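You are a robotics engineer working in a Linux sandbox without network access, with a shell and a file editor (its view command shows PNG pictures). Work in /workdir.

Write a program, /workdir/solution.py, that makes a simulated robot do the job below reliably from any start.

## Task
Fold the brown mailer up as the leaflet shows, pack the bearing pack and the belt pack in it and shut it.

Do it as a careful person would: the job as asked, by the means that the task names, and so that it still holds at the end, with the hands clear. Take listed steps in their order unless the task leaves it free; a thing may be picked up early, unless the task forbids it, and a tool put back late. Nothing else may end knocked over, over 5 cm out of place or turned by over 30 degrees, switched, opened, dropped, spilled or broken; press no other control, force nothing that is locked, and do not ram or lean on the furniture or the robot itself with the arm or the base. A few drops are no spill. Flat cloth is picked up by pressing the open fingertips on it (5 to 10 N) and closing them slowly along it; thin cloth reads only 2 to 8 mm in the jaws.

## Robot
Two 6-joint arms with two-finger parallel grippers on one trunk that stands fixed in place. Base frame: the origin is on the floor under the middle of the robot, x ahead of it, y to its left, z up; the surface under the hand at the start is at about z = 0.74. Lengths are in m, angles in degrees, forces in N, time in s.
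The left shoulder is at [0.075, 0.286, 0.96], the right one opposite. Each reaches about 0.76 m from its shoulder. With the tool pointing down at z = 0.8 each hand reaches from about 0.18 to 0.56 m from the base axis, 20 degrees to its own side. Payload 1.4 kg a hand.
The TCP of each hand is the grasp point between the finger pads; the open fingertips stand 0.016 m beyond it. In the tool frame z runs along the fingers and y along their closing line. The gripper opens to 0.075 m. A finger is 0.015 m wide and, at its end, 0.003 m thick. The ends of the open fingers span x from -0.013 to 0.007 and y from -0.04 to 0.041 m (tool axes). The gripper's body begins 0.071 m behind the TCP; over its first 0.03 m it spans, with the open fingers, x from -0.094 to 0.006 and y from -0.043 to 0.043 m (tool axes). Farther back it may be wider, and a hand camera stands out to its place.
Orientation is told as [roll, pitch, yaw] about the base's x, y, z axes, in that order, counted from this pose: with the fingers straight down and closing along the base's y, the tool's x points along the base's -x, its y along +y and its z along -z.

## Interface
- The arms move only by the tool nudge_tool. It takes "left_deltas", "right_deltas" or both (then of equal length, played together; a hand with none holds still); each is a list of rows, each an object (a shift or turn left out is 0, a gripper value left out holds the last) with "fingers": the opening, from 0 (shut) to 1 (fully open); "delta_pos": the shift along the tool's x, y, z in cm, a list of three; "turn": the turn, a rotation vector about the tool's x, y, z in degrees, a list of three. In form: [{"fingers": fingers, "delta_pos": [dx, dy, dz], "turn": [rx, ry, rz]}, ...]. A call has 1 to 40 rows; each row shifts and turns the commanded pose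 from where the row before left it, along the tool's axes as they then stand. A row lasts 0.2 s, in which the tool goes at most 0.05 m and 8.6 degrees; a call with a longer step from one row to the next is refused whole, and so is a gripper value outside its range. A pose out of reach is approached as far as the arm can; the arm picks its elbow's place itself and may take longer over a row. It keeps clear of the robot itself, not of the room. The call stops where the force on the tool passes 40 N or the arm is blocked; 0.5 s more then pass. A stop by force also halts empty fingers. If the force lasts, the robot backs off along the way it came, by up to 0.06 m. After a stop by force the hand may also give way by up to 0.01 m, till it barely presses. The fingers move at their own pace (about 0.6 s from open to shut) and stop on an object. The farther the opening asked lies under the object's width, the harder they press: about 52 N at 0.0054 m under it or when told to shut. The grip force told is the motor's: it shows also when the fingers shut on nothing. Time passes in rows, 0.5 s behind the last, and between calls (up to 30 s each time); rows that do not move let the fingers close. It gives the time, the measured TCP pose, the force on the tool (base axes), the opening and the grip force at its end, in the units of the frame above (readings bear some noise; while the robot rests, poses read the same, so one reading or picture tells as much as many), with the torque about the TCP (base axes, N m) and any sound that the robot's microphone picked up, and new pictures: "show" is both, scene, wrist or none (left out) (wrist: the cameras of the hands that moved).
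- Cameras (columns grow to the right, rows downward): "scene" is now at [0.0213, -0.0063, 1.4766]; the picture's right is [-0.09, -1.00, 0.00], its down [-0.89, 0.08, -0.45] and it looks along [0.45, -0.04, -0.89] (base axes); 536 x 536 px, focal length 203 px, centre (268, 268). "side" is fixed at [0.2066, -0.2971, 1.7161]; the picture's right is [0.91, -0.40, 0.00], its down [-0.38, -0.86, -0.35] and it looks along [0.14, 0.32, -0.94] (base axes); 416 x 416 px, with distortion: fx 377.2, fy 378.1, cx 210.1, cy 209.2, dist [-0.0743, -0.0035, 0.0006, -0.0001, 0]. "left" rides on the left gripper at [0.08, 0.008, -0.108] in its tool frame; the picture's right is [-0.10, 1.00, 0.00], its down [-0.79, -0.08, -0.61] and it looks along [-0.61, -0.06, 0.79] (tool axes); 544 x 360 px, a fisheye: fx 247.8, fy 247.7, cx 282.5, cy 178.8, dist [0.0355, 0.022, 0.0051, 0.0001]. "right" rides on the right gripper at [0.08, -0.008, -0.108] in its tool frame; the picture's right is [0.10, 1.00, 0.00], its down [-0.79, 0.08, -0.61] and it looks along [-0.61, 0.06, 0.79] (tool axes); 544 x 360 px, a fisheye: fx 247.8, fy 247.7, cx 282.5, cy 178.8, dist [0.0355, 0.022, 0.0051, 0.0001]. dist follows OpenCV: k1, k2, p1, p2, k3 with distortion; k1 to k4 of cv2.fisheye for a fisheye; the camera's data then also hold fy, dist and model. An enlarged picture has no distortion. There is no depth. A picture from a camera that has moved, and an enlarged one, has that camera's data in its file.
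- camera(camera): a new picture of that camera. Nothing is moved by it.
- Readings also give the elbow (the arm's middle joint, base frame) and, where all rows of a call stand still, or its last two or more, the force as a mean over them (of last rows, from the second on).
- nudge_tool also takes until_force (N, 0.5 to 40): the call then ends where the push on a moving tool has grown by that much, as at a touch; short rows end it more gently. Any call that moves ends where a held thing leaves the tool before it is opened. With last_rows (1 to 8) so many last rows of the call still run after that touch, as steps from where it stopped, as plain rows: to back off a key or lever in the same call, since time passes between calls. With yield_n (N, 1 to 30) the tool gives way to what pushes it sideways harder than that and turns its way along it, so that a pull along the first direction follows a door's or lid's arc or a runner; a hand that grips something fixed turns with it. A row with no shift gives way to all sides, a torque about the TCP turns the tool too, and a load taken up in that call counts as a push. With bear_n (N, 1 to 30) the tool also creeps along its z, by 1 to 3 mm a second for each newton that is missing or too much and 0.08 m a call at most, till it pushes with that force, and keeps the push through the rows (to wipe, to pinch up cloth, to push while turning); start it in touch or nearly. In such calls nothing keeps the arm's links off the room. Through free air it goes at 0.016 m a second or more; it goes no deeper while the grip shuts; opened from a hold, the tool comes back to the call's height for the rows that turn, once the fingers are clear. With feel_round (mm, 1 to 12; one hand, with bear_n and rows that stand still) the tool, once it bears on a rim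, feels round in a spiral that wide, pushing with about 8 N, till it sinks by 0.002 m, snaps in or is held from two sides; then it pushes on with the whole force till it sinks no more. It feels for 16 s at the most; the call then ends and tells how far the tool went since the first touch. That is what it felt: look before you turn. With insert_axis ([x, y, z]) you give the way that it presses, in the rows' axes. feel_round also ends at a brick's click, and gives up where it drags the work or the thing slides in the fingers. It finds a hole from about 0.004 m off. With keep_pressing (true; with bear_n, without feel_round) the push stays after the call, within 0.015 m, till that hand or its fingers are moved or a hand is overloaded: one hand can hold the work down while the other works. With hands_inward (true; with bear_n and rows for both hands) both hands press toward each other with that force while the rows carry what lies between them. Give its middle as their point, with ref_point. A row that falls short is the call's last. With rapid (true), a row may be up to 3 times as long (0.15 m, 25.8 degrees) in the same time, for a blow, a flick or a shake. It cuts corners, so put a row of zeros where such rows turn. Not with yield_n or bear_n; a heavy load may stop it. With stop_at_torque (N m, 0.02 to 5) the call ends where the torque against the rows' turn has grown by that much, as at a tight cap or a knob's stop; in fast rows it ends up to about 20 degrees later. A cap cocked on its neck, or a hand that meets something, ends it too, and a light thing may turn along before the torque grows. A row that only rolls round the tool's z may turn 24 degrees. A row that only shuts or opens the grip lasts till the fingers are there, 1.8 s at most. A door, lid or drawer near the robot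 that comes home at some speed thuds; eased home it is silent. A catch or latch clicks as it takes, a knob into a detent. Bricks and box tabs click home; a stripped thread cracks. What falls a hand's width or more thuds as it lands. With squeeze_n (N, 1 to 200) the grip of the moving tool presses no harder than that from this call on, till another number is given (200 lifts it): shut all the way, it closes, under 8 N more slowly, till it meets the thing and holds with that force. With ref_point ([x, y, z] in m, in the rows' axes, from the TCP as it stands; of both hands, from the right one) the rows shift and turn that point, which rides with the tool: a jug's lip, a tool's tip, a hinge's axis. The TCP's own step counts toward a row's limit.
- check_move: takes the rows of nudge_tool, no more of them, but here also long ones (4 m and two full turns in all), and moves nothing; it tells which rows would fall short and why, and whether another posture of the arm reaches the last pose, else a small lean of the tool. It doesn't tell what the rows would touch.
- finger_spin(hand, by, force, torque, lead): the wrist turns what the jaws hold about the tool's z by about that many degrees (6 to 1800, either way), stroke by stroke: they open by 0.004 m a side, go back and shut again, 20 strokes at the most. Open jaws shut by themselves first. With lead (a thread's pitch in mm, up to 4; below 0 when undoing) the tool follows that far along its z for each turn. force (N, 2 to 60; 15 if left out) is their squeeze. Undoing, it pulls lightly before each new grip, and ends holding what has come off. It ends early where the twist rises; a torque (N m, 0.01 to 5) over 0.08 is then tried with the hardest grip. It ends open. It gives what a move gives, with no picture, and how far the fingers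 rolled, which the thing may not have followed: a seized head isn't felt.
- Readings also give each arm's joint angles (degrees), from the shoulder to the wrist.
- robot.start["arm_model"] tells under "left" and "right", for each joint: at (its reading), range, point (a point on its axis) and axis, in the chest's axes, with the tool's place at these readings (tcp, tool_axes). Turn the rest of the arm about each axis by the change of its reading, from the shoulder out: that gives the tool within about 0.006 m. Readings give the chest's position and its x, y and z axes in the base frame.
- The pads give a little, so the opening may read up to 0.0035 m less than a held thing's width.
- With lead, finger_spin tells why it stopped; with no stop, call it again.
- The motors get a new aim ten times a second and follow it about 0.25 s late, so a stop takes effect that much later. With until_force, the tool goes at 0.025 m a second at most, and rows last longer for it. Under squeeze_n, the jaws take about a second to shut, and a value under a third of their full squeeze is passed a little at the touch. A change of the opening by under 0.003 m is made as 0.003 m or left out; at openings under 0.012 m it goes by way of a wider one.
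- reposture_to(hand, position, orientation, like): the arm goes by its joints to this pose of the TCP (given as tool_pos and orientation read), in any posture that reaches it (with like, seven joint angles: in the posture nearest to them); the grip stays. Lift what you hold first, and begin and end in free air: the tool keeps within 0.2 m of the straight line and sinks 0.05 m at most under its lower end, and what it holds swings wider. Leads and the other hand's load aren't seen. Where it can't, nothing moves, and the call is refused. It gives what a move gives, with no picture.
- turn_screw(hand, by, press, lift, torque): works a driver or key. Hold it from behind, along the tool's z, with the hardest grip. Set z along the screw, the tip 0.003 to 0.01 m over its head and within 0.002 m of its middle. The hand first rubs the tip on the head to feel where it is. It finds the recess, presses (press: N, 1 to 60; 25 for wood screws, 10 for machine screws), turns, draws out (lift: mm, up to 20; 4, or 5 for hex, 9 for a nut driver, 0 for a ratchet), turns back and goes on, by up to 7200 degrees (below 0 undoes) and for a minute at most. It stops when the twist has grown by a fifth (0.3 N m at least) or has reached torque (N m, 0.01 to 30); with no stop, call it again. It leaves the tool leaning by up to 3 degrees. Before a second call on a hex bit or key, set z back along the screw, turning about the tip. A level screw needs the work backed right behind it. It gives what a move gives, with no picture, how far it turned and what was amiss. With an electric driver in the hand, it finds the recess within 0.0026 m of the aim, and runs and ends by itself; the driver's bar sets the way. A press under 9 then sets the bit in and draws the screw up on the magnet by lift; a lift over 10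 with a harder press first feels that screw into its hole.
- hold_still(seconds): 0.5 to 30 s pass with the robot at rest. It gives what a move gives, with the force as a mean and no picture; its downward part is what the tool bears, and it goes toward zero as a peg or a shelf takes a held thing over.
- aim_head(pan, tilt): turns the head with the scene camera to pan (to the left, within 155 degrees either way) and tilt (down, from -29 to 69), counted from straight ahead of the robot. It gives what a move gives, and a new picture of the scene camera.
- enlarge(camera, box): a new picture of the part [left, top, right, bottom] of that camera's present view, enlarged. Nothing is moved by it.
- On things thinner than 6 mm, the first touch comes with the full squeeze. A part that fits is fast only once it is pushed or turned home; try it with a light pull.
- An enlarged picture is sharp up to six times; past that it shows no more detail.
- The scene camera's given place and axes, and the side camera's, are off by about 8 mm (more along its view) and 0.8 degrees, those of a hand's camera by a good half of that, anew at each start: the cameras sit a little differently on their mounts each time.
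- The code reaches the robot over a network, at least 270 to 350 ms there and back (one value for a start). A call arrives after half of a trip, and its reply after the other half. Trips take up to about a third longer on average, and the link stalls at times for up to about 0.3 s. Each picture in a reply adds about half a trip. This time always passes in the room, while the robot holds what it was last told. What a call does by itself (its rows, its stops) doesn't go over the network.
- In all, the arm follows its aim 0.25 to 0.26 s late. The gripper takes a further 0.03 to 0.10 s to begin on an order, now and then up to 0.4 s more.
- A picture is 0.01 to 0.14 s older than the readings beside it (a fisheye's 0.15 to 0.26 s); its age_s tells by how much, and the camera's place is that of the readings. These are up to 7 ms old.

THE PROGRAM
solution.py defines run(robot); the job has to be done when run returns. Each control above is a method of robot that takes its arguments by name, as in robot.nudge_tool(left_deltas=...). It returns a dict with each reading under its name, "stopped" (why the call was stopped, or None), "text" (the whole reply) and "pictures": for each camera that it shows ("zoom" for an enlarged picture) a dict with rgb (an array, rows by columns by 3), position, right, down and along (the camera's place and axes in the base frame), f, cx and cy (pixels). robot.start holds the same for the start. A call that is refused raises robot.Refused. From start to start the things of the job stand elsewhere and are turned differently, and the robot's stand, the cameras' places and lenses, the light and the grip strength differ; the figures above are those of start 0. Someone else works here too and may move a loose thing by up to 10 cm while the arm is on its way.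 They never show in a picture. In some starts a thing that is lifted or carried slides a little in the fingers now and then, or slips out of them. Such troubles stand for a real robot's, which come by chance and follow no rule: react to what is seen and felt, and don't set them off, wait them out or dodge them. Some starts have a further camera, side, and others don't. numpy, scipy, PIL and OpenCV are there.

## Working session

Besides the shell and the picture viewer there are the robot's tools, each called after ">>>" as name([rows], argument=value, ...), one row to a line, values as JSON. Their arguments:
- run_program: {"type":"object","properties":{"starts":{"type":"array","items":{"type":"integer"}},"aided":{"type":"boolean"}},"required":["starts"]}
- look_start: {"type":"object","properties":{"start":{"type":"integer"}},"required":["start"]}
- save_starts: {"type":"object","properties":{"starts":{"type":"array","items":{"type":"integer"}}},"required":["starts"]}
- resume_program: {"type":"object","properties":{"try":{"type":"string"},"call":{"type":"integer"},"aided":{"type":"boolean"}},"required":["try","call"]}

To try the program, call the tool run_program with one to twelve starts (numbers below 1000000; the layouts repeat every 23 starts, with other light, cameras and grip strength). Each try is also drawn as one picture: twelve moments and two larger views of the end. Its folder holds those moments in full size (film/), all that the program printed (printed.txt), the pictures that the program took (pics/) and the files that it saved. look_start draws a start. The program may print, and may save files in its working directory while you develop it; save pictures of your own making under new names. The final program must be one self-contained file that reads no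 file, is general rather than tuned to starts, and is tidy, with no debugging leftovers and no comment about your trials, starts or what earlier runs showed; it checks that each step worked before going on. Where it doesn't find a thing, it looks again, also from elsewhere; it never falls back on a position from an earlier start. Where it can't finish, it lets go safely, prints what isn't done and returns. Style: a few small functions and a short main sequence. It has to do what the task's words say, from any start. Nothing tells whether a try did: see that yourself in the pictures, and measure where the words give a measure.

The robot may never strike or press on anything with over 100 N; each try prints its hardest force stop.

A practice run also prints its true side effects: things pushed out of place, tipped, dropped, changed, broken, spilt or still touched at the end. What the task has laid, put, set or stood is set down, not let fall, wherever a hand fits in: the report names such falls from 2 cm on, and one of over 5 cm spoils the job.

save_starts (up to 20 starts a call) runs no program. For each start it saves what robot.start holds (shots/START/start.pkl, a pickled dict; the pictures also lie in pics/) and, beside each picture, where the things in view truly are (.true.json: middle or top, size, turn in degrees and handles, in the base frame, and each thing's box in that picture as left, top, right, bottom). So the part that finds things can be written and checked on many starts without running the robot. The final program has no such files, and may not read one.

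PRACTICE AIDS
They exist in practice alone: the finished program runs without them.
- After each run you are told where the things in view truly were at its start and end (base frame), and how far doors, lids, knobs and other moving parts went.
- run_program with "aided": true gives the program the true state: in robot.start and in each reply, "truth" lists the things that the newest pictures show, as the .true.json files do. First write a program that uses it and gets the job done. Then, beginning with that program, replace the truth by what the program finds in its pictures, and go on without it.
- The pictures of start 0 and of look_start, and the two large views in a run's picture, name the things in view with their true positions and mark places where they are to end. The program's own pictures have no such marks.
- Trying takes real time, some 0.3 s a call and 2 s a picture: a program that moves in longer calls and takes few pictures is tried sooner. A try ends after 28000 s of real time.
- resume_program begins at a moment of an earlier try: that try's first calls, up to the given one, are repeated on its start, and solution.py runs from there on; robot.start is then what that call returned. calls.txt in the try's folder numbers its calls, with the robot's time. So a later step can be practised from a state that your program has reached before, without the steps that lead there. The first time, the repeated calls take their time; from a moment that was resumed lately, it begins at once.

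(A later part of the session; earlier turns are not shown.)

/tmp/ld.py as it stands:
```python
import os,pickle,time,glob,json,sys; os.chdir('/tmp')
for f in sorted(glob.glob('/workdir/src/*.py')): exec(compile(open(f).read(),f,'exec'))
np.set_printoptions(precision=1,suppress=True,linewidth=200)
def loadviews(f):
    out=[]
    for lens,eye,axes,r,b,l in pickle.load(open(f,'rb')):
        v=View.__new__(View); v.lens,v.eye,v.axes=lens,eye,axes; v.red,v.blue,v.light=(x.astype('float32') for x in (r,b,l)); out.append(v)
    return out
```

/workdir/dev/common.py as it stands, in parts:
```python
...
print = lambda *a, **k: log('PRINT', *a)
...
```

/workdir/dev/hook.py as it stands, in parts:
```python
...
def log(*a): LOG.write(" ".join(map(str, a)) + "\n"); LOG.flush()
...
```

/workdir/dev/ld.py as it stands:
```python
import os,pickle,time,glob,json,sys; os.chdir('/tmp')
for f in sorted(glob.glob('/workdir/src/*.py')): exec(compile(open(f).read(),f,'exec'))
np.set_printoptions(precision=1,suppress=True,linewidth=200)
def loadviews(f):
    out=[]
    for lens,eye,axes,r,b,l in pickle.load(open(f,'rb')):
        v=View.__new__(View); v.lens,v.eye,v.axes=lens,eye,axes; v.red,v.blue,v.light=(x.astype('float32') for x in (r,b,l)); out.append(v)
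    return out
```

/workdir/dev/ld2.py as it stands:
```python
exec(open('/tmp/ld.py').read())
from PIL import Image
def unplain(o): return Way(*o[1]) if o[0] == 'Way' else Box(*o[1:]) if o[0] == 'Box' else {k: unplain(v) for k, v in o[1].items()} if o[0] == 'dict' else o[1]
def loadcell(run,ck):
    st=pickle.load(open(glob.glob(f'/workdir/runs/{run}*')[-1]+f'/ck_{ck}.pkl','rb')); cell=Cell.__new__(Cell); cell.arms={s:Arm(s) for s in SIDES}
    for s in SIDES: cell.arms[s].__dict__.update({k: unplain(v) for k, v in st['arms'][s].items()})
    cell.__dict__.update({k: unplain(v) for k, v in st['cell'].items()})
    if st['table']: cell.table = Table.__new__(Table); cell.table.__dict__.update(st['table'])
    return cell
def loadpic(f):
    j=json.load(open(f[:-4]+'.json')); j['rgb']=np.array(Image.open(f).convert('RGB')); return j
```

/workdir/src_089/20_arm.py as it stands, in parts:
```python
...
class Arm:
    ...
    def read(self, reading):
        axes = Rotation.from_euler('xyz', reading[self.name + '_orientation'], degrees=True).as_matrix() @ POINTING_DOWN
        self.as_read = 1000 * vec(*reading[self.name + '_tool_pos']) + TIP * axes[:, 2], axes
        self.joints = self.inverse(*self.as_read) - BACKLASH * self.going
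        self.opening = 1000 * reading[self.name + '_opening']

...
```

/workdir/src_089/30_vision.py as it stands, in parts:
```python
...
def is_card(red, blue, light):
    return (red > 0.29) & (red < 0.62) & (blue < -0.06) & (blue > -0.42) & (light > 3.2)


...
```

View /tmp/a.png

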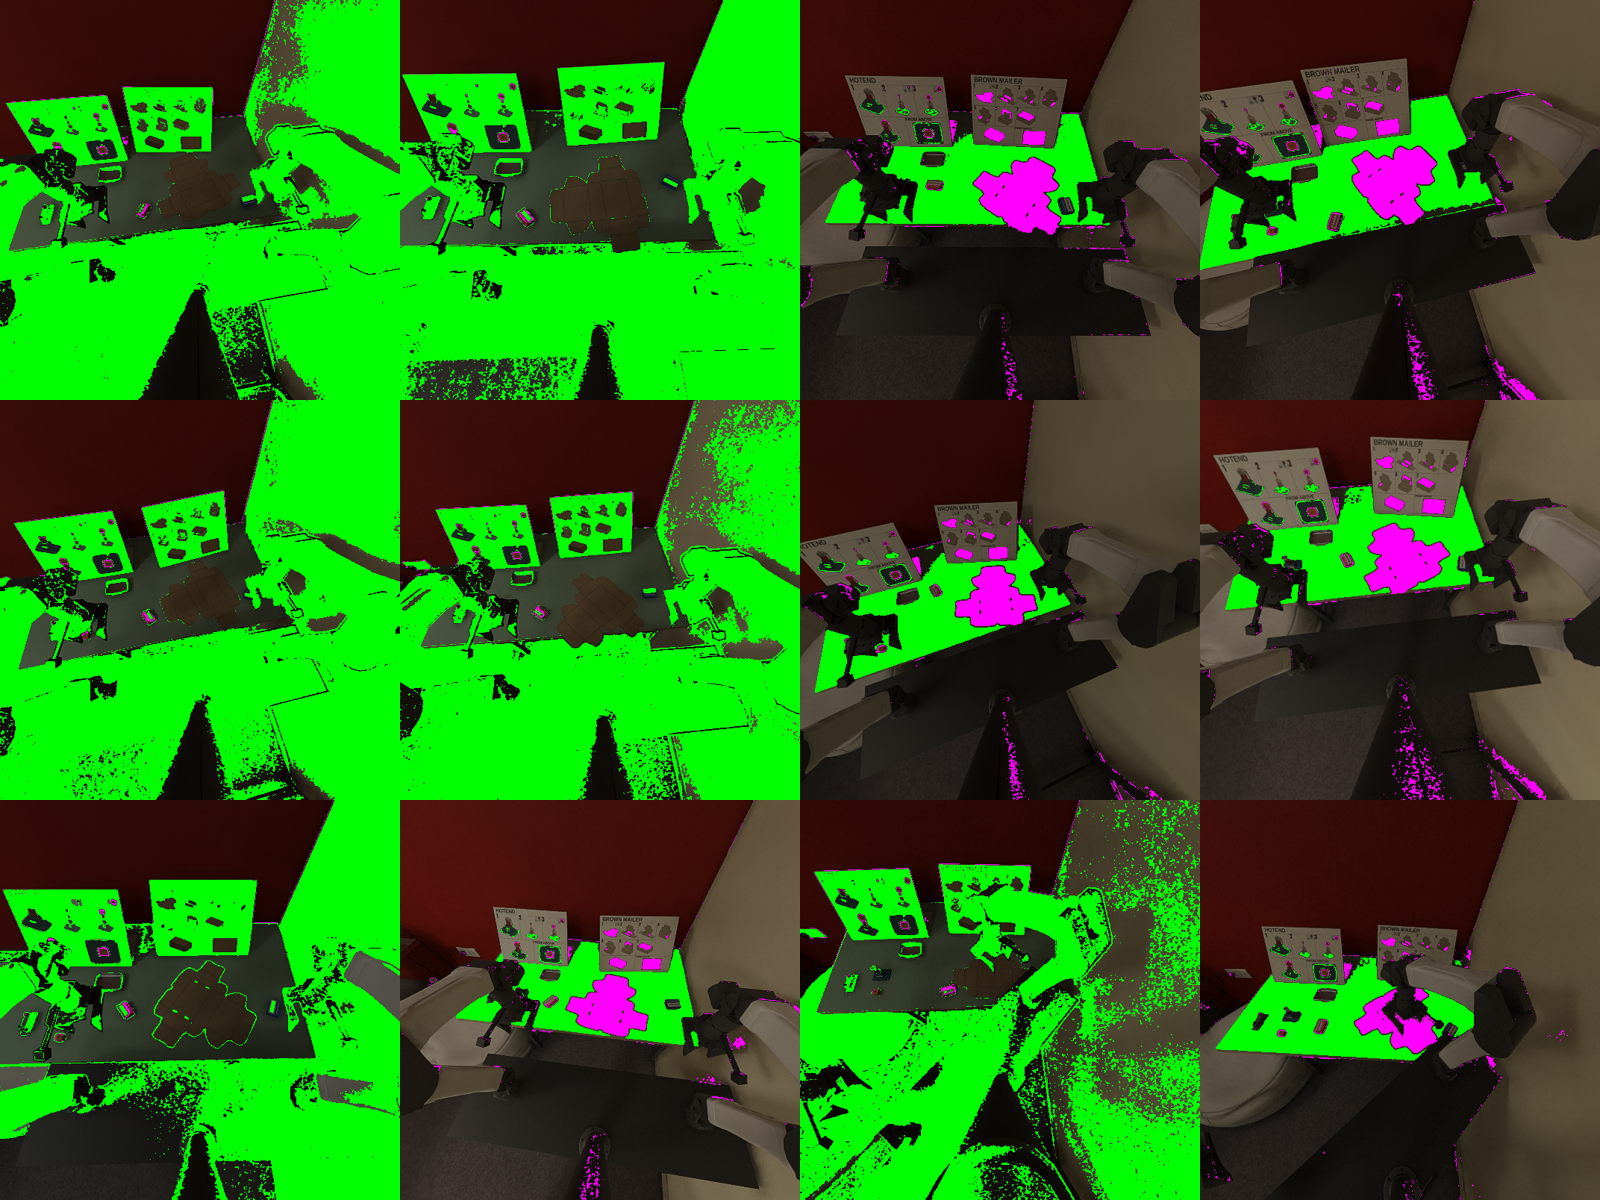

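>>> save_starts(starts=[100,101,102,103,104,105,106,107,108,109,110,111,112,113,114,115,116,117,118,119])

```text
shots/100: start.pkl, pics/000_scene.true.json, pics/000_right.true.json, pics/000_left.true.json, pics/000_side.true.json
shots/101: start.pkl, pics/000_scene.true.json, pics/000_right.true.json, pics/000_left.true.json, pics/000_side.true.json
shots/102: start.pkl, pics/000_scene.true.json, pics/000_right.true.json, pics/000_left.true.json, pics/000_side.true.json
shots/103: start.pkl, pics/000_scene.true.json, pics/000_right.true.json, pics/000_left.true.json, pics/000_side.true.json
shots/104: start.pkl, pics/000_scene.true.json, pics/000_right.true.json, pics/000_left.true.json, pics/000_side.true.json
shots/105: start.pkl, pics/000_scene.true.json, pics/000_right.true.json, pics/000_left.true.json, pics/000_side.true.json
shots/106: start.pkl, pics/000_scene.true.json, pics/000_right.true.json, pics/000_left.true.json, pics/000_side.true.json
shots/107: start.pkl, pics/000_scene.true.json, pics/000_right.true.json, pics/000_left.true.json, pics/000_side.true.json
shots/108: start.pkl, pics/000_scene.true.json, pics/000_right.true.json, pics/000_left.true.json, pics/000_side.true.json
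shots/109: start.pkl, pics/000_scene.true.json, pics/000_right.true.json, pics/000_left.true.json, pics/000_side.true.json
shots/110: start.pkl, pics/000_scene.true.json, pics/000_right.true.json, pics/000_left.true.json, pics/000_side.true.json
shots/111: start.pkl, pics/000_scene.true.json, pics/000_right.true.json, pics/000_left.true.json, pics/000_side.true.json
shots/112: start.pkl, pics/000_scene.true.json, pics/000_right.true.json, pics/000_left.true.json, pics/000_side.true.json
shots/113: start.pkl, pics/000_scene.true.json, pics/000_right.true.json, pics/000_left.true.json, pics/000_side.true.json
shots/114: start.pkl, pics/000_scene.true.json, pics/000_right.true.json, pics/000_left.true.json, pics/000_side.true.json
shots/115: start.pkl, pics/000_scene.true.json, pics/000_right.true.json, pics/000_left.true.json, pics/000_side.true.json
shots/116: start.pkl, pics/000_scene.true.json, pics/000_right.true.json, pics/000_left.true.json, pics/000_side.true.json
shots/117: start.pkl, pics/000_scene.true.json, pics/000_right.true.json, pics/000_left.true.json, pics/000_side.true.json
shots/118: start.pkl, pics/000_scene.true.json, pics/000_right.true.json, pics/000_left.true.json, pics/000_side.true.json
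shots/119: start.pkl, pics/000_scene.true.json, pics/000_right.true.json, pics/000_left.true.json, pics/000_side.true.json
```

```bash
cd /workdir; cat > /tmp/m.py <<'E'
exec(open('/workdir/dev/ld2.py').read())
def table_colour(red, blue, light):
    """The greenest of the picture's widespread colours."""
    green = (light > 3.7) & (red > -0.45) & (red < 0.15) & (blue > -0.65) & (blue < -0.05)
    centre = np.percentile(red[green], 0) if 0 else np.sort(red[green])[min(red.size // 60, green.sum() // 2)]
    for _ in range(3):
        near = green & (abs(red - centre) < 0.05)
        centre = np.median(red[near])
    return [np.median(part[near]) for part in (red, blue, light)], near.mean()
import collections
for kind in ('scene','left','right','zoom'):
    out=[]
    for f in sorted(glob.glob(f'/workdir/shots/*/pics/*{kind}.png')+glob.glob(f'/workdir/runs/089*/pics/0[0-3]*{kind}.png')):
        rgb=np.array(Image.open(f).convert('RGB'))
        logs=np.log(cv2.GaussianBlur(rgb.astype('float32'), (0, 0), 0.7) + 4)
        red,blue=logs[...,0]-logs[...,1],logs[...,2]-logs[...,1]
        try: t,sh=table_colour(red,blue,logs[...,1])
        except Exception as e: print(f,e); continue
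        r,b,l=red-t[0],blue-t[1],logs[...,1]
        c=is_card(r,b,l); c=cv2.erode(c.astype('uint8'),np.ones((7,7)))>0
        out.append((*t,sh,*(np.median(x[c]) if c.sum()>200 else np.nan for x in (r,b,l)),f))
    a=np.array([o[:-1] for o in out],float); np.set_printoptions(precision=2)
    print(kind,len(a)); print(np.nanpercentile(a,[0,5,50,95,100],axis=0))
    for o in sorted(out)[:2]+sorted(out)[-4:]: print(np.array(o[:-1],float),o[-1][9:])
E
python3 /tmp/m.py
```

```text
scene 107
[[-0.19 -0.35  4.6   0.03  0.36 -0.17  4.28]
 [-0.17 -0.33  4.62  0.04  0.37 -0.16  4.29]
 [-0.12 -0.29  4.8   0.07  0.39 -0.15  4.48]
 [-0.07 -0.26  4.97  0.11  0.39 -0.13  4.73]
 [-0.05 -0.21  5.04  0.12  0.4  -0.13  4.81]]
[-0.19 -0.21  4.83  0.06  0.38 -0.14  4.53] shots/16/pics/000_scene.png
[-0.17 -0.28  4.72  0.12  0.39 -0.14  4.39] runs/089_start43/pics/007_scene.png
[-0.06 -0.34  4.77  0.09  0.39 -0.16  4.39] runs/089_start28/pics/033_scene.png
[-0.06 -0.32  4.79  0.06  0.38 -0.16  4.45] shots/8/pics/000_scene.png
[-0.06 -0.34  4.71  0.07  0.38 -0.15  4.43] runs/089_start28/pics/000_scene.png
[-0.05 -0.32  4.6   0.07  0.37 -0.14  4.49] shots/119/pics/000_scene.png
left 97
[[-0.19 -0.38  4.56  0.01  0.36 -0.23  4.22]
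 [-0.18 -0.33  4.72  0.07  0.37 -0.17  4.41]
 [-0.11 -0.29  4.93  0.25  0.38 -0.14  4.63]
 [-0.09 -0.24  5.1   0.36  0.39 -0.13  4.79]
 [ 0.12 -0.15  5.34  0.43  0.44 -0.12  4.97]]
[-0.19 -0.26  4.76  0.13  0.38 -0.13  4.48] runs/089_start33/pics/032_left.png
[-0.19 -0.26  4.79  0.23  0.38 -0.13  4.51] runs/089_start33/pics/027_left.png
[-0.07 -0.31  5.03  0.28  0.38 -0.15  4.7 ] shots/15/pics/000_left.png
[-0.03 -0.33  4.94  0.06  0.38 -0.14  4.62] shots/13/pics/000_left.png
[-0.01 -0.32  5.05  0.2   0.37 -0.15  4.76] shots/21/pics/000_left.png
[ 0.12 -0.38  4.98  0.2   0.37 -0.16  4.69] shots/3/pics/000_left.png
right 96
[[-0.18 -0.36  4.47  0.08  0.35 -0.16  4.26]
 [-0.14 -0.35  4.53  0.11  0.36 -0.15  4.32]
 [-0.11 -0.31  4.71  0.22  0.38 -0.13  4.51]
 [-0.06 -0.27  5.    0.28  0.39 -0.12  4.79]
 [-0.04 -0.22  5.06  0.34  0.39 -0.11  4.94]]
[-0.18 -0.27  4.73  0.22  0.37 -0.12  4.61] shots/20/pics/000_right.png
[-0.16 -0.22  4.71  0.26  0.37 -0.12  4.6 ] shots/110/pics/000_right.png
[-0.06 -0.34  4.79  0.24  0.38 -0.14  4.56] runs/089_start45/pics/000_right.png
[-0.06 -0.33  4.79  0.1   0.38 -0.15  4.47] runs/089_start45/pics/012_right.png
[-0.06 -0.34  4.62  0.15  0.38 -0.14  4.43] runs/089_start45/pics/017_right.png
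[-0.04 -0.34  4.75  0.22  0.38 -0.13  4.61] shots/10/pics/000_right.png
zoom 14
[[-0.35 -0.37  4.07  0.03  0.38 -0.16  4.25]
 [-0.2  -0.36  4.33  0.19  0.38 -0.16  4.25]
 [-0.09 -0.33  4.76  0.37  0.39 -0.14  4.44]
 [-0.06 -0.23  4.86  0.41  0.41 -0.12  4.77]
 [-0.06 -0.13  4.86  0.46  0.44 -0.1   4.97]]
[-0.35 -0.13  4.07  0.03  0.44 -0.1   4.97] runs/089_start35/pics/034_zoom.png
[-0.12 -0.29  4.82  0.36  0.39 -0.14  4.48] runs/089_start33/pics/008_zoom.png
[-0.07 -0.34  4.58  0.38  0.4  -0.16  4.25] runs/089_start26/pics/004_zoom.png
[-0.07 -0.34  4.75  0.46  0.38 -0.14  4.45] runs/089_start28/pics/034_zoom.png
[-0.06 -0.37  4.46  0.27  0.39 -0.14  4.26] runs/089_start26/pics/034_zoom.png
[-0.06 -0.35  4.59  0.39  0.39 -0.16  4.31] runs/089_start28/pics/004_zoom.png
```

```bash
cd /workdir; ls runs/089_start28 | head -50 | tr '\n' ' '; head -12 runs/089_start28/calls.txt | cut -c1-200; cat runs/089_start28/pics/006_right.json | head -c 700; ls dev; for s in 26 28 35; do echo "=== $s"; grep -E "TRUE|^--|PRINT|STOPPED|Error|Failed|!!|pick|share|seen|wall|carry|goal" runs/089_start$s/log.txt | grep -v "TRUE *$" | wc -l; done
```

```text
calls.txt ck_cal.pkl ck_j0.pkl ck_j1.pkl ck_j10.pkl ck_j11.pkl ck_j12.pkl ck_j13.pkl ck_j2.pkl ck_j3.pkl ck_j4.pkl ck_j5.pkl ck_j6.pkl ck_j7.pkl ck_j8.pkl ck_j9.pkl ck_pre10_211.pkl ck_pre11_224.pkl ck_pre14_294.pkl ck_pre14_312.pkl ck_pre14_330.pkl ck_pre1_50.pkl ck_pre2_60.pkl ck_pre3_79.pkl ck_pre4_98.pkl ck_pre5_108.pkl ck_pre6_127.pkl ck_pre7_147.pkl ck_pre8_164.pkl ck_pre8_176.pkl ck_pre9_189.pkl ck_stop.pkl film film.png log.txt pics printed.txt solution.py truths.pkl 1 1.3 s reposture_to
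2 2.9 s reposture_to
3 3.3 s camera
4 5.0 s enlarge
5 7.6 s nudge_tool
6 8.0 s camera
7 10.8 s nudge_tool
8 11.1 s camera
9 14.9 s nudge_tool
10 15.3 s camera
11 18.7 s nudge_tool
12 19.0 s camera
{"position": [0.2384, -0.1369, 1.0034], "right": [0.0246, 0.9997, -0.0056], "down": [0.7963, -0.0162, 0.6047], "along": [0.6044, -0.0193, -0.7965], "f": 247.8, "cx": 282.5, "cy": 178.8, "fy": 247.7, "dist": [0.0355, 0.022, 0.0051, 0.0001], "model": "fisheye", "age_s": 0.17}a.py
clr.py
common.py
e1.py
e2.py
e3.py
e4.py
f.py
hook.py
kin.py
l.sh
ld.py
ld2.py
lib0.py
lib1.py
mk.py
model.py
pk.py
plan.py
probe.py
sheet.py
sub.py
vis.py
win.py
x.py
=== 26
152
=== 28
163
=== 35
131
```

```bash
cd /workdir; cat src/62_sides.py src/65_lid.py
```

```text
def on_front_wall(hand, shift=(0, 0, 0), grip=None, force=0):
    angle = max(hand.fold('front'), 88)
    return Way(swung(vec(38, -52.5, 1.5), -Y, 33, angle) + shift, tool(90, 38, angle - 88), -force * Z, grip)


def hold_front_wall(holder, force=10):
    holder.fly(on_front_wall(holder, (12, -8, 60), 48))
    holder.pinch(on_front_wall(holder, -3 * Y), on_front_wall(holder))
    holder.move(on_front_wall(holder, force=force))


def release_front_wall(holder):
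    holder.move(on_front_wall(holder), on_front_wall(holder, grip=36), on_front_wall(holder, (12, -8, 60)))
    holder.park()


def push_ear(hand, end, start, over, axes_at):
    """Sweeps the shut fingers round the hinge of the front (-1) or the back (+1) ear."""
    def behind(angle, radius=36, out=0, force=0):
        wall = 85 if end < 0 else 80
        up, inward = swung(0, end * Y, 1, wall), swung(0, end * Y, 0, wall, 1)
        along, push = cos(angle) * X + sin(angle) * inward, cos(angle) * inward - sin(angle) * X
        return Way(vec(85 + out, end * 52.5, 1.5 + out / 3) + 22 * up + radius * along - 4 * push, axes_at(angle), force * push, SHUT)

    rest = 0.6 * over - 25
    hand.fly(behind(start, 52, 75))
    hand.move(behind(start, 52, 30), behind(start, 52),
              *[behind(angle, force=np.interp(angle, (20, 80), (0, 1.2))) for angle in np.linspace(start + 10, over, 18)])
    hand.move(*[behind(angle) for angle in np.linspace(over, rest, 7)], behind(rest, out=75))


def bend_lid_back(hand):
    """The lid has to stand upright, clear of the side flaps.  The back wall is pushed over till the holder's hand bends the lid back."""
    for over in (112, 118):
        if hand.fold('lid') > 4 and max(hand.frame.folds.get(('back ear', side), 0) for side in SIDES) < 45:
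            push_back_wall(hand, over, 6)
            hand.look('back', 'lid')


def fold_ears(hand, holder):
    hold_front_wall(holder, 13)
    hand.look('back', 'lid')
    bend_lid_back(hand)
    push_ear(hand, 1, -72, 100, lambda angle: tool(0, np.interp(angle, (-20, 80), (0, 32)), 45))
    push_ear(hand, 1, 15, 155, lambda angle: tool(90, np.interp(angle, (60, 130), (36, 27)), -32))
    push_ear(hand, -1, -65, 155, lambda angle: tool(90, 35, np.interp(angle, (100, 140), (-15, -3))))
    hand.park()
    release_front_wall(holder)


def straighten_back_wall(hand):
    """The back wall sags at the least jolt; a light push sets it up again."""
    push_back_wall(hand, 102)
    hand.move(ABOVE_SIDE_FLAP)
    hand.assume({'back': 87})


def push_lid_back(hand):
    """A lid that leans forward has its wing in the side flap's way."""
    hand.move(*[Way(vec(x, y, 122), tool(0, 42, 25), push * Y, SHUT)
                for x, y, push in ((150, 0, 0), (98, 10, 0), (98, 50, 0.6), (98, 78, 0.6), (98, 78, 0.6), (98, 20, 0))], ABOVE_SIDE_FLAP)
    hand.assume({'lid': 0})


def pushing(point, out, grip=SHUT, force=NO_FORCE):
    """The pad that lies toward the box's middle at a point."""
    return with_pad(point, tool(0, np.interp(point[0], (130, 185), (35, 15)), out), -X, force, grip)


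def under_side_flap(angle, force=0):
    return pushing(swung(vec(88.2, -18, 1.5), X, np.interp(angle, (40, 90), (96, 84)), angle, -3), np.interp(angle, (40, 90), (45, 25)), SHUT, swung(0, X, 0, angle, force))


def over_side_flap(angle):
    return pushing(swung(vec(88, -18, 60), X, np.interp(angle, (90, 180), (26, 46)), angle, -3), np.interp(angle, (90, 150), (25, 12)),
                   np.interp(angle, (90, 135), (SHUT, OPEN)), swung(0, X, 0, angle, np.interp(angle, (90, 110), (1.5, 3))))


ABOVE_SIDE_FLAP = pushing(vec(225, -18, 115), 45)
SIDE_FLAP = 'outer', 'rim', 'inner'
DOWN_THE_INNER_WALL = pushing(vec(45, -17, 44), 10, 58, -2 * Z), pushing(vec(48, -15, 38), 8, 48, -Z), pushing(vec(54, -13, 30), 5, 39)


def lift_side_flap(hand, holder):
    """The holder lifts the mailer, so that a finger gets under the flap and can bend it up."""
    hold_front_wall(holder, 0)
    hand.look()
    hand.fly(pushing(vec(245, -20, 40), 45))
    holder.move(on_front_wall(holder, 32 * Z))
    hand.move(pushing(vec(228, -20, 7), 45), pushing(vec(188, -20, 7), 45), under_side_flap(15))
    holder.move(*[on_front_wall(holder, force=force) for force in (0, 0, 10)], pace=12)
    hand.move(*[under_side_flap(angle, 1) for angle in range(20, 81, 10)], *[under_side_flap(angle) for angle in range(70, 19, -10)],
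              pushing(vec(245, -20, 40), 45), ABOVE_SIDE_FLAP)
    hand.park()
    release_front_wall(holder)


def pinch_side_wall(hand):
    """Holds the rolled wall ever more tightly and strokes it down, till its tabs click.  The hand has just room between the front wall and the lid."""
    def astride(height, grip, force=NO_FORCE):
        return Way(vec(min(90 - grip / 2, 85), np.interp(height, (20, 36, 70), (-7, -12, -22)), height), tool(0, 35), force, grip)

    hand.move(astride(29, 30))
    for grip, force in ((12, 4), (10, 6), (8, 8)):
        hand.move(astride(35, 22), astride(36, 22), astride(36, grip), astride(36, grip, X))
        hand.move(astride(33, grip, vec(1.5, 0, -3)), astride(22, grip, vec(1.5, 0, -force)), astride(22, grip, vec(1.5, 0, -force)), pace=5)
        hand.move(astride(22, 15, -3 * Z), astride(22, 15), astride(22, 26))
        if hand.heard('click'):
            break
    hand.move(astride(30, 36), astride(70, 36), astride(100, 36))


def roll_flat_flap(hand):
    hand.move(pushing(vec(225, -18, 20), 45), under_side_flap(10),
              *[under_side_flap(angle, np.interp(angle, (20, 70), (0, 1))) for angle in range(20, 81, 10)],
              *[over_side_flap(angle) for angle in range(90, 196, 7)], *DOWN_THE_INNER_WALL, braced=True)


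def roll_curled_flap(hand):
    """A flap that has sprung back: one finger raises the outer wall and keeps it up, while the other strokes the inner wall down."""
    def behind(angle, radius=47, out=45, grip=OPEN, push=0, down=0):
        return with_pad(swung(vec(88.2, -8 - radius / 5, 1.5), X, radius, angle, -2), tool(0, 35, out), X, swung(0, X, 0, angle, push) - down * Z, grip)

    hand.move(behind(30, 90), *[behind(angle, push=(angle - 30) / 40) for angle in range(30, 91, 10)],
              behind(90, 47, 40, 50, 2), behind(90, 47, 32, 34, 2), braced=True)
    hand.move(behind(90, 45, 25, 34, 2, 1), behind(90, 34, 15, 34, 0.5, 3), behind(90, 24, 5, 31, 0, 2), pace=10, braced=True)


def roll_side_wall(hand, holder):
    """Leads the side flap up and over the ears, and pinches it together.  The tabs cannot go home while the back wall
    leans out, which the flap may bring about when it is first rolled; so it may take a second go."""
    hold_front_wall(holder)
    hand.fly(ABOVE_SIDE_FLAP)
    hand.look('back', 'lid', *SIDE_FLAP)
    for _ in range(2):
        if not hand.frame.is_settled('back'):
            straighten_back_wall(hand)
        elif lid_lean(hand) > 4:
            push_lid_back(hand)
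        if not hand.heard('click'):
            (roll_curled_flap if hand.fold('rim') + hand.fold('inner') > 50 else roll_flat_flap)(hand)
            pinch_side_wall(hand)
        if hand.heard('click'):
            hand.assume(LATCHED)
            break
        hand.fly(ABOVE_SIDE_FLAP)
        hand.look('back', 'lid', *SIDE_FLAP)
    hand.park()
    release_front_wall(holder)


# ---------------------------------------------------------------- the lid
# A flap of the lid is given by a point of its crease, the way out from there, the hand's lean, how far from
# the crease it is gripped, and how far it is turned.

Flap = namedtuple('Flap', 'hinge outward lean reach turn')
TUCK, WING = Flap(vec(42, 0, 101.7), Z, 78, 22, 92), Flap(vec(77, 0, 48), X, 69, 27, 100)


def lid_lean(hand):
    """How far the lid leans forward from upright."""
    return hand.fold('back') + hand.fold('lid') - 90


def at_lid(hand, way, lean=None):
    """A way that is given from the hinge of an upright lid, for the lid as it leans."""
    turn = spin((lid_lean(hand) if lean is None else lean) * X)
    return Way(swung(vec(0, 52.5, 1.5), Y, 58, hand.fold('back')) + turn @ way.tip, turn @ way.tool, turn @ way.force, way.grip)


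def at_flap(hand, flap, reach, grip, angle=0, back=0, ahead=0, force=0, lean=None):
    """The fingers on both sides of a flap that is folded by the angle.  They may be drawn back, or set ahead of its plane."""
    turn = spin(angle * np.cross(Y, flap.outward))
    tip = reach * flap.outward - ahead * Y - back * tool(90, flap.lean)[:, 2]
    axes = tool(90, flap.lean - max(tip[0], 0) / 6)
    return at_lid(hand, Way(flap.hinge + turn @ tip, turn @ axes, -force * flap.outward, grip), lean)


def bearing_down(way):
    return way._replace(force=-5 * Z)


def hold_lid(hand):
    """Pinches the lid and its flat wing from the side."""
    hand.fly(at_flap(hand, WING, 70, 60))
    hand.pinch(at_flap(hand, WING, -23, 60))
    hand.move(bearing_down(at_flap(hand, WING, -23, SHUT)))


def lean_lid(hand, lean):
    """Swings the lid, which the hand holds by a wing's crease."""
    leans = np.linspace(lid_lean(hand), lean, 6)
    hand.move(*[bearing_down(at_flap(hand, WING, -23, SHUT, lean=lean)) for lean in leans], pace=15)
    hand.assume({'lid': lean + 90 - hand.fold('back')})


def let_rise(hand):
    """Opens in front of the lid, so that a wing that was pressed flat on it can rise, and draws back."""
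    hand.move(*[at_flap(hand, WING, -23, grip, ahead=max(grip / 2 - 5, 0)) for grip in (SHUT, 25, 50, OPEN, OPEN)],
              at_flap(hand, WING, -15, OPEN, back=88, ahead=28))


def turn_flap(hand, flap, start=0):
    """Turns a flap in the fingers, and lets go of it where it will rest."""
    rest = 0.6 * flap.turn - 12
    hand.fly(at_flap(hand, flap, flap.reach, 50, start, 55))
    hand.pinch(at_flap(hand, flap, flap.reach, 50, start))
    hand.move(*[at_flap(hand, flap, flap.reach, SHUT, angle) for angle in (*np.linspace(start, flap.turn, 10), *np.linspace(flap.turn, rest, 5))])
    hand.move(at_flap(hand, flap, flap.reach, 30, rest), at_flap(hand, flap, flap.reach, 30, rest, 60))


def bend_on(hand, flap, *stages):
    """With the fingers astride the lid, the front one bends a half folded flap on."""
    hand.move(at_flap(hand, flap, 52, 42, back=50, ahead=5), at_flap(hand, flap, 52, 42, ahead=5))
    hand.move(*[at_flap(hand, flap, reach, grip, ahead=ahead, force=force) for reach, grip, ahead, force in ((24, 42, 5, 0), *stages)], pace=8, braced=True)


def fold_tuck(hand, holder):
    """The lid is held leaning back at first, which spares the wrist of the hand that turns the flap.
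    The flap is not pressed flat, as its spring against the front wall is what will keep the lid shut."""
    hold_lid(holder)
    hand.look()
    lean_lid(holder, -12)
    turn_flap(hand, TUCK, hand.fold('tuck'))
    lean_lid(holder, 3)
    bend_on(hand, TUCK, (0, 42, 5, 3.6), (0, 42, 5, 3.6), (24, 42, 5, 0), (45, 42, 5, 0))
    hand.leave(55)
    let_rise(holder)
    holder.park()
    hand.look('lid', 'tuck')
    if hand.fold('tuck') > 18:
        hand.assume({'tuck': RESTING['tuck']})


def fold_wings(hand, holder):
    """Each hand in turn holds the lid while the other folds a wing.  The last one also bends the lid forward."""
    hold_lid(holder)
    hand.look()
    for worker, other in ((hand, holder), (holder, hand)):
        turn_flap(worker, WING)
        bend_on(worker, WING, (2, 42, 5, 2.6), (-12, 38, 7, 3.2), (-27, 28, 10, 2.9), (-27, 28, 10, 2.9), (-27, SHUT, 0, 2), (-23, SHUT, 0, 0))
        worker.check_grip(2)
        worker.assume({'wing': RESTING['wing']})
        worker.move(bearing_down(at_flap(worker, WING, -23, SHUT)))
        let_rise(other)
    hand.park()
    lean_lid(holder, 58)
    lean_lid(holder, 22)
    let_rise(holder)
    holder.park()


def shut_lid(hand, helper):
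    """One fingertip bends the tuck flap in, till that is past the front wall, while the other leads the lid down.
    The helper keeps the mailer from being pushed away."""
    def on_tuck(lean, angle, tilt, grip, push, clear=0):
        point = vec(0, 0, 101.7) + spin(angle * X) @ vec(0, 2 + clear, 33)
        force = -push * unit(point) - max(lean - 42, 0) / 25 * Y
        return at_lid(hand, with_pad(point - 12 * X, tool(90, 20, tilt), -Y, force, grip), lean)

    def on_lid(lean, tilt, grip, force):
        return with_pad(at_lid(hand, Way(vec(-12, 2, 68), POINTING_DOWN), lean).tip, tool(90, 20, -tilt), Y, -force * Z, grip)

    behind = [Way(vec(*tip), tool(0, 2, 55), grip=50) for tip in ((125, 80, 80), (10, 76, 36), (10, 63, 36))]
    helper.fly(behind[0])
    helper.move(*behind[1:])
    hand.look()
    start = max(lid_lean(hand), 20)
    if start < 62:
        hand.fly(on_tuck(start, 58, 2, 46, 0, 32))
        hand.move(on_tuck(start, 58, 12, 46, 0, 8), *[on_tuck(*stage) for stage in (
            (start, 62, 17, 46, 0.5), (start + 3, 76, 25, 47, 2.5), (34, 92, 36, 48, 4), (38, 108, 32, 39, 3.5), (42, 122, 29, 33, 3),
            (55, 122, 29, 33, 2.5), (66, 120, 29, 33, 2))], on_lid(70, 22, 38, 1.5), on_lid(73, 5, 50, 1.5), pace=8, braced=True)
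    else:
        hand.fly(on_lid(45, 0, 64, 0))
    hand.move(*[on_lid(lean, 0, 64, force) for lean, force in ((78, 2), (86, 2.5), (92, 5), (92, 5))], pace=10, braced=True)
    hand.assume({'tuck': 90})
    hand.leave()
    helper.move(*behind[::-1])
    helper.park()


def is_lid_down(cell):
    """A shut lid is plain from above.  One that stands ajar shows its front crease, or the inside, across the mailer."""
    view = cell.look(cell.box.origin, 150)
    light = view.sample(view.project(cell.box.point([[(x, y, 61) for x in range(-60, 61, 4)] for y in range(-43, 43)])))[2].mean(1)
    return abs(light[4:] - light[:-4]).max() < 0.07
```

```bash
cd /workdir; cat > dev/g.sh <<'E'
#!/bin/bash
# g.sh RUN START [from-checkpoint-regex]
awk -v pat="${3:-.}" '$0 ~ pat {on=1} on' runs/$1_start$2/log.txt | grep -E "TRUE|^--|PRINT|STOPPED|Error|Failed|!!|pick|share|seen|wall|carry|goal|ready|DONE|drag" | grep -vE "TRUE *(back=-?[0-9]+)? *$" | sed -E 's/  +/ /g; s/\[.*stopped.*row/row/' | cut -c1-${W:-170}
E
chmod +x dev/g.sh; dev/g.sh 089 26 'checkpoint j5'
```

```text
-- fold two ears in fold_ears 1 6
 [149] TRUE [0.397, -0.007, 0.742] 0.0 tilt 0 back=86 front=90
 seen [401.5 -0.8 742.5] 1.3 lid=5 back=85
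 push back wall 112
 [152] TRUE [0.395, -0.008, 0.742] -1.0 tilt 0 back=88 backER=-19
 seen [399.8 -1.7 742.5] 0.2 lid=-1 back=88
 [165] TRUE [0.395, -0.008, 0.742] 0.0 tilt 0 backER=79 frontER=87
 seen [399.9 -1.8 742.5] 0.4 back=74 frontER=88 backER=79
-- fold two ears in fold_ears -1 9
 [169] TRUE [0.39, -0.008, 0.741] 0.0 tilt 0 back=73 front=91 lid=-1
 seen [394.1 -1.3 742.5] 0.4 lid=-1 back=74
 [182] TRUE [0.39, -0.007, 0.741] -1.0 tilt 0 backEL=80 frontEL=84
 seen [394.4 -0.8 742.5] 0.4 frontEL=86 backEL=81
-- lift a side flap lift_side_flap 1 10
 [186] TRUE [0.387, -0.008, 0.742] 0.0 tilt 0 back=71
 seen [391.4 -1.2 742.5] 0.5 
 [195] TRUE [0.392, -0.002, 0.741] 1.0 tilt 0 innerR=1 outerR=32 rimR=1
 seen [396.7 5.2 742.5] 1.5 outerR=34
-- roll a side wall in roll_side_wall 1 7
 [200] TRUE [0.389, -0.002, 0.742] 1.0 tilt 0 back=72
 seen [393.4 5.1 742.5] 1.8 lid=-2 back=74 outerR=33 rimR=-2 innerR=4
 push back wall 102
 [205] TRUE [0.394, -0.002, 0.742] 1.0 tilt 0 back=66 front=90 backER=88 frontER=89 innerR=84 outerR=88 rimR=55 wingR=27
 !! 206 stopped in row 2 (right hand): the held thing left the tool; the commanded pose is now the measured one row 2 (right hand): the held thing left the tool; the comm
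 [218] TRUE [0.396, -0.003, 0.742] 1.0 tilt 1 back=68 lid=1 frontER=87 innerR=72 rimR=30
 seen [401.6 4.2 742.5] 2.0 lid=-13 back=79 outerR=51 rimR=54 innerR=46
 push back wall 102
 [223] TRUE [0.392, -0.002, 0.741] 1.0 tilt 0 back=84 backER=90 frontER=90 outerR=90 wingR=23
 [225] TRUE [0.392, -0.003, 0.742] 1.0 tilt 0 back=84 innerR=110 outerR=88 rimR=45
 !! 227 stopped in row 5 (right hand): the held thing left the tool; the commanded pose is now the measured one row 5 (right hand): the held thing left the tool; the comm
 !! 230 stopped in row 5 (right hand): the held thing left the tool; the commanded pose is now the measured one row 5 (right hand): the held thing left the tool; the comm
 [238] TRUE [0.389, -0.015, 0.747] -1.0 tilt 3 back=82 frontER=87 innerR=73 outerL=3 rimR=32
 seen [395.7 -1.4 742.5] 1.4 lid=-25 back=99 outerR=40 rimR=67 innerR=40
 [242] TRUE [0.39, -0.014, 0.741] 0.0 tilt 0 backER=80 outerL=1 outerR=52
 seen [394.5 -6.7 742.5] 0.5 lid=-1 back=83 outerR=49 rimR=51 innerR=55
PRINT roll a side wall in: the result is not as it should be
-- roll a side wall in roll_side_wall 1 9
 [247] TRUE [0.385, -0.014, 0.742] 0.0 tilt 0 back=81
 seen [389.7 -7.4 742.5] 0.6 lid=-18 back=95 outerR=51 rimR=52 innerR=54
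 push back wall 102
 [252] TRUE [0.388, -0.013, 0.742] 0.0 tilt 0 back=85 backER=90 frontER=90 outerR=90 wingR=21
 [254] TRUE [0.388, -0.014, 0.742] 0.0 tilt 0 back=85 backER=89 innerR=108 outerR=88 rimR=44
 !! 256 stopped in row 5 (right hand): the held thing left the tool; the commanded pose is now the measured one row 5 (right hand): the held thing left the tool; the comm
 [267] TRUE [0.382, -0.025, 0.746] -2.0 tilt 2 back=82 lid=-0 frontER=87 innerR=73 outerL=2 rimR=32
 seen [389. -12. 742.5] -0.0 lid=-25 back=100 outerR=45 rimR=66 innerR=30
 push back wall 102
 [272] TRUE [0.384, -0.017, 0.743] 0.0 tilt 1 back=86 backER=90 frontER=90 outerL=1 outerR=90
 [274] TRUE [0.384, -0.017, 0.742] -1.0 tilt 0 back=86 front=90 innerR=111 outerR=89 rimR=46
 !! 279 stopped in row 5 (right hand): the held thing left the tool; the commanded pose is now the measured one row 5 (right hand): the held thing left the tool; the comm
 [287] TRUE [0.38, -0.031, 0.747] -2.0 tilt 3 back=83 frontER=87 innerR=74 outerL=3 rimR=32
 seen [387.4 -17.1 742.5] -0.5 lid=-23 back=99 outerR=43 rimR=74 innerR=26
 [291] TRUE [0.381, -0.029, 0.741] -2.0 tilt 0 backER=81 outerL=0 outerR=51
 seen [386.6 -22.4 742.5] -1.1 lid=-1 back=84 outerR=49 rimR=51 innerR=57
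PRINT roll a side wall in: the result is not as it should be
-- roll a side wall in roll_side_wall 1 8
 [296] TRUE [0.379, -0.029, 0.742] -1.0 tilt 0 back=82
 seen [383.7 -21.8 742.5] -0.5 lid=-19 back=96 outerR=51 rimR=55 innerR=48
 push back wall 102
 [301] TRUE [0.38, -0.029, 0.742] -1.0 tilt 0 back=86 backER=90 frontER=90 outerR=90 wingR=20
 [303] TRUE [0.381, -0.03, 0.742] -1.0 tilt 0 back=86 innerR=108 outerR=88 rimR=46
 !! 309 stopped in row 1 (right hand): the held thing left the tool; the commanded pose is now the measured one row 1 (right hand): the held thing left the tool; the comm
 !! 314 stopped in row 2 (right hand): the force on the tool passed its limit at 40 N (the readings are from after the stop); the commanded pose is now the measured one [
PRINT roll a side wall in: a move was cut short: stopped in row 2 (right hand): the force on the tool passed its limit at 40 N (the readings are from after the stop); the
 [319] TRUE [0.37, -0.037, 0.741] -3.0 tilt 0 front=82 backER=81 frontER=87 innerR=74 outerR=52 rimR=32
 seen [375. -30.5 742.5] -2.8 lid=-1 outerR=51 rimR=53 innerR=54
 goal [391.3 -12.3 742.5] 1 5
 carry
 [326] TRUE [0.381, -0.022, 0.741] 0.0 tilt 0 backER=80 frontER=86 outerR=42
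 seen [386.4 -15.1 742.5] 0.6 outerR=39 rimR=64 innerR=44
-- roll a side wall in roll_side_wall 1 9
 [331] TRUE [0.377, -0.022, 0.742] 0.0 tilt 0 back=81 front=90 frontER=87
 seen [381.7 -15. 742.5] 1.0 lid=-16 back=94 outerR=39 rimR=68 innerR=39
 push back wall 102
 [336] TRUE [0.381, -0.02, 0.742] 1.0 tilt 0 back=85 backER=90 frontER=90 outerR=90
 [338] TRUE [0.382, -0.02, 0.741] 1.0 tilt 0 back=85 backER=89 innerR=106 outerR=88 rimR=44
 !! 343 stopped in row 5 (right hand): the held thing left the tool; the commanded pose is now the measured one row 5 (right hand): the held thing left the tool; the comm
 [351] TRUE [0.375, -0.03, 0.744] -1.0 tilt 1 back=83 frontER=87 innerR=74 rimR=32
 seen [381.4 -19.5 742.5] -0.0 lid=-21 back=97 outerR=45 rimR=66 innerR=34
 push back wall 102
 [356] TRUE [0.381, -0.023, 0.742] 0.0 tilt 0 back=86 backER=90 frontER=90 outerR=90
 [358] TRUE [0.381, -0.024, 0.742] 0.0 tilt 0 back=86 backER=89 innerR=107 outerR=88 rimR=44
 !! 364 stopped in row 1 (right hand): the held thing left the tool; the commanded pose is now the measured one row 1 (right hand): the held thing left the tool; the comm
 [372] TRUE [0.379, -0.028, 0.742] -1.0 tilt 0 back=83 frontER=87 innerR=74 rimR=32
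 seen [384.8 -19.9 742.5] -0.1 lid=-18 back=97 outerR=51 rimR=53 innerR=51
 [376] TRUE [0.38, -0.027, 0.741] -1.0 tilt 0 backER=81 outerR=52
 seen [385.3 -20.4 742.5] -0.1 lid=-1 back=85 outerR=51 rimR=49 innerR=60
PRINT roll a side wall in: the result is not as it should be
STOPPED Traceback (most recent call last):
 raise Failed('it did not work in four attempts')
<run_path>.Failed: it did not work in four attempts
```

```bash
cd /workdir; dev/g.sh 089 28 'checkpoint j11'; echo; dev/g.sh 089 35 'checkpoint j11'
```

```text
 belt pack share 0.00
-- belt pack reach_berths 1 15
 pick belt pack 1 33 [ 377. -432.]
 [249] TRUE outerL=90
 [254] TRUE back=89 innerL=99
 seen [375.2 -52.5 742.1] 2.5 
 [261] TRUE [0.395, -0.046, 0.741] 4.0 tilt 0 
 seen [378.8 -50.9 742.1] 3.8 
 belt pack share 0.42
 bearing pack share 0.02
-- bearing pack reach_berths -1 16
 pick bearing pack -1 33 [259.9 283. ]
 seen [378.8 -50.7 742.1] 3.8 
 seen [378.8 -50.8 742.1] 3.8 
 bearing pack share 0.66
 goal [422.8 -74.4 742.1] 1 3
 carry
 [287] TRUE [0.436, -0.063, 0.741] 2.0 tilt 0 
PRINT fold the tuck flap: the mailer is not where, or not folded as, it should be
 seen [419.3 -67.9 742.1] 1.4 tuck=-36
-- fold the tuck flap fold_tuck -1 10
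 [298] TRUE [0.431, -0.061, 0.742] 2.0 tilt 0 back=90 lid=-4
 seen [414.7 -66.4 742.1] 1.4 
PRINT fold the tuck flap: the left hand cannot reach its work
 !! 300 None ["right hand out of reach, approached as far as the arm can: row 1 (row 1: the arm can't take that pose from this posture; short by 0.0 m and 4.0 degrees)"]
 [303] TRUE [0.392, -0.082, 0.741] -24.0 tilt 0 back=90 lid=1
 seen [375.5 -86.9 742.1] -24.2 lid=2 tuck=-2
 goal [422.8 -74.4 742.1] 1 3
 carry
 [312] TRUE [0.438, -0.069, 0.741] 0.0 tilt 0 back=90
 seen [421.3 -73.6 742.1] 0.1 tuck=-26
-- fold the tuck flap fold_tuck -1 12
 [316] TRUE [0.433, -0.068, 0.742] 0.0 tilt 0 back=90 lid=-2
 seen [417. -72.7 742.1] 0.1 
PRINT fold the tuck flap: the left hand cannot reach its work
 !! 318 None ["right hand out of reach, approached as far as the arm can: row 1 (row 1: the arm can't take that pose from this posture; short by 0.0 m and 4.0 degrees)"]
 [321] TRUE [0.395, -0.085, 0.741] -24.0 tilt 0 back=90 lid=1 wingR=1
 seen [378.1 -89.4 742.1] -24.8 lid=2 tuck=-1
 goal [422.8 -74.4 742.1] 1 3
 carry
 [330] TRUE [0.44, -0.069, 0.741] 1.0 tilt 0 back=90
 seen [423.9 -73.6 742.1] 0.4 tuck=-35
-- fold the tuck flap fold_tuck -1 12
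 [334] TRUE [0.436, -0.068, 0.741] 1.0 tilt 0 back=90 lid=-0
 seen [419.4 -73. 742.1] 0.4 
PRINT fold the tuck flap: the left hand cannot reach its work
 !! 336 None ["right hand out of reach, approached as far as the arm can: row 1 (row 1: the arm can't take that pose from this posture; short by 0.0 m and 5.0 degrees)"]
 [339] TRUE [0.393, -0.088, 0.741] -25.0 tilt 0 back=90 lid=1
 seen [376.6 -92.5 742.1] -25.2 lid=2 tuck=-1
STOPPED Traceback (most recent call last):
 raise Failed('it did not work in four attempts')
<run_path>.Failed: it did not work in four attempts

 belt pack share 0.00
 wall
-- belt pack reach_berths 1 19
 pick belt pack 1 33 [ 428. -348.]
 seen [386. -5.5 742.8] -0.8 
 [283] TRUE [0.387, -0.005, 0.741] 2.0 tilt 0 
 seen [388.9 -5.7 742.8] 1.6 
 belt pack share 0.41
 bearing pack share 0.01
-- bearing pack reach_berths -1 20
 pick bearing pack -1 33 [501.4 345. ]
PRINT bearing pack: the bearing pack is not where it was
 seen [388.9 -5.7 742.8] 1.6 
 bearing pack share 0.01
-- bearing pack reach_berths -1 20
 pick bearing pack -1 33 [501.1 343.8]
PRINT bearing pack: the bearing pack is not where it was
 seen [388.9 -5.7 742.8] 1.6 
 bearing pack share 0.01
-- bearing pack reach_berths -1 20
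 pick bearing pack -1 33 [501.2 344.6]
PRINT bearing pack: the bearing pack is not where it was
 seen [388.9 -5.7 742.8] 1.6 
 bearing pack share 0.01
-- bearing pack reach_berths -1 20
 pick bearing pack -1 33 [501.2 344.6]
PRINT bearing pack: the bearing pack is not where it was
 seen [388.9 -5.7 742.8] 1.6 
STOPPED Traceback (most recent call last):
 raise Failed('it did not work in four attempts')
<run_path>.Failed: it did not work in four attempts
```

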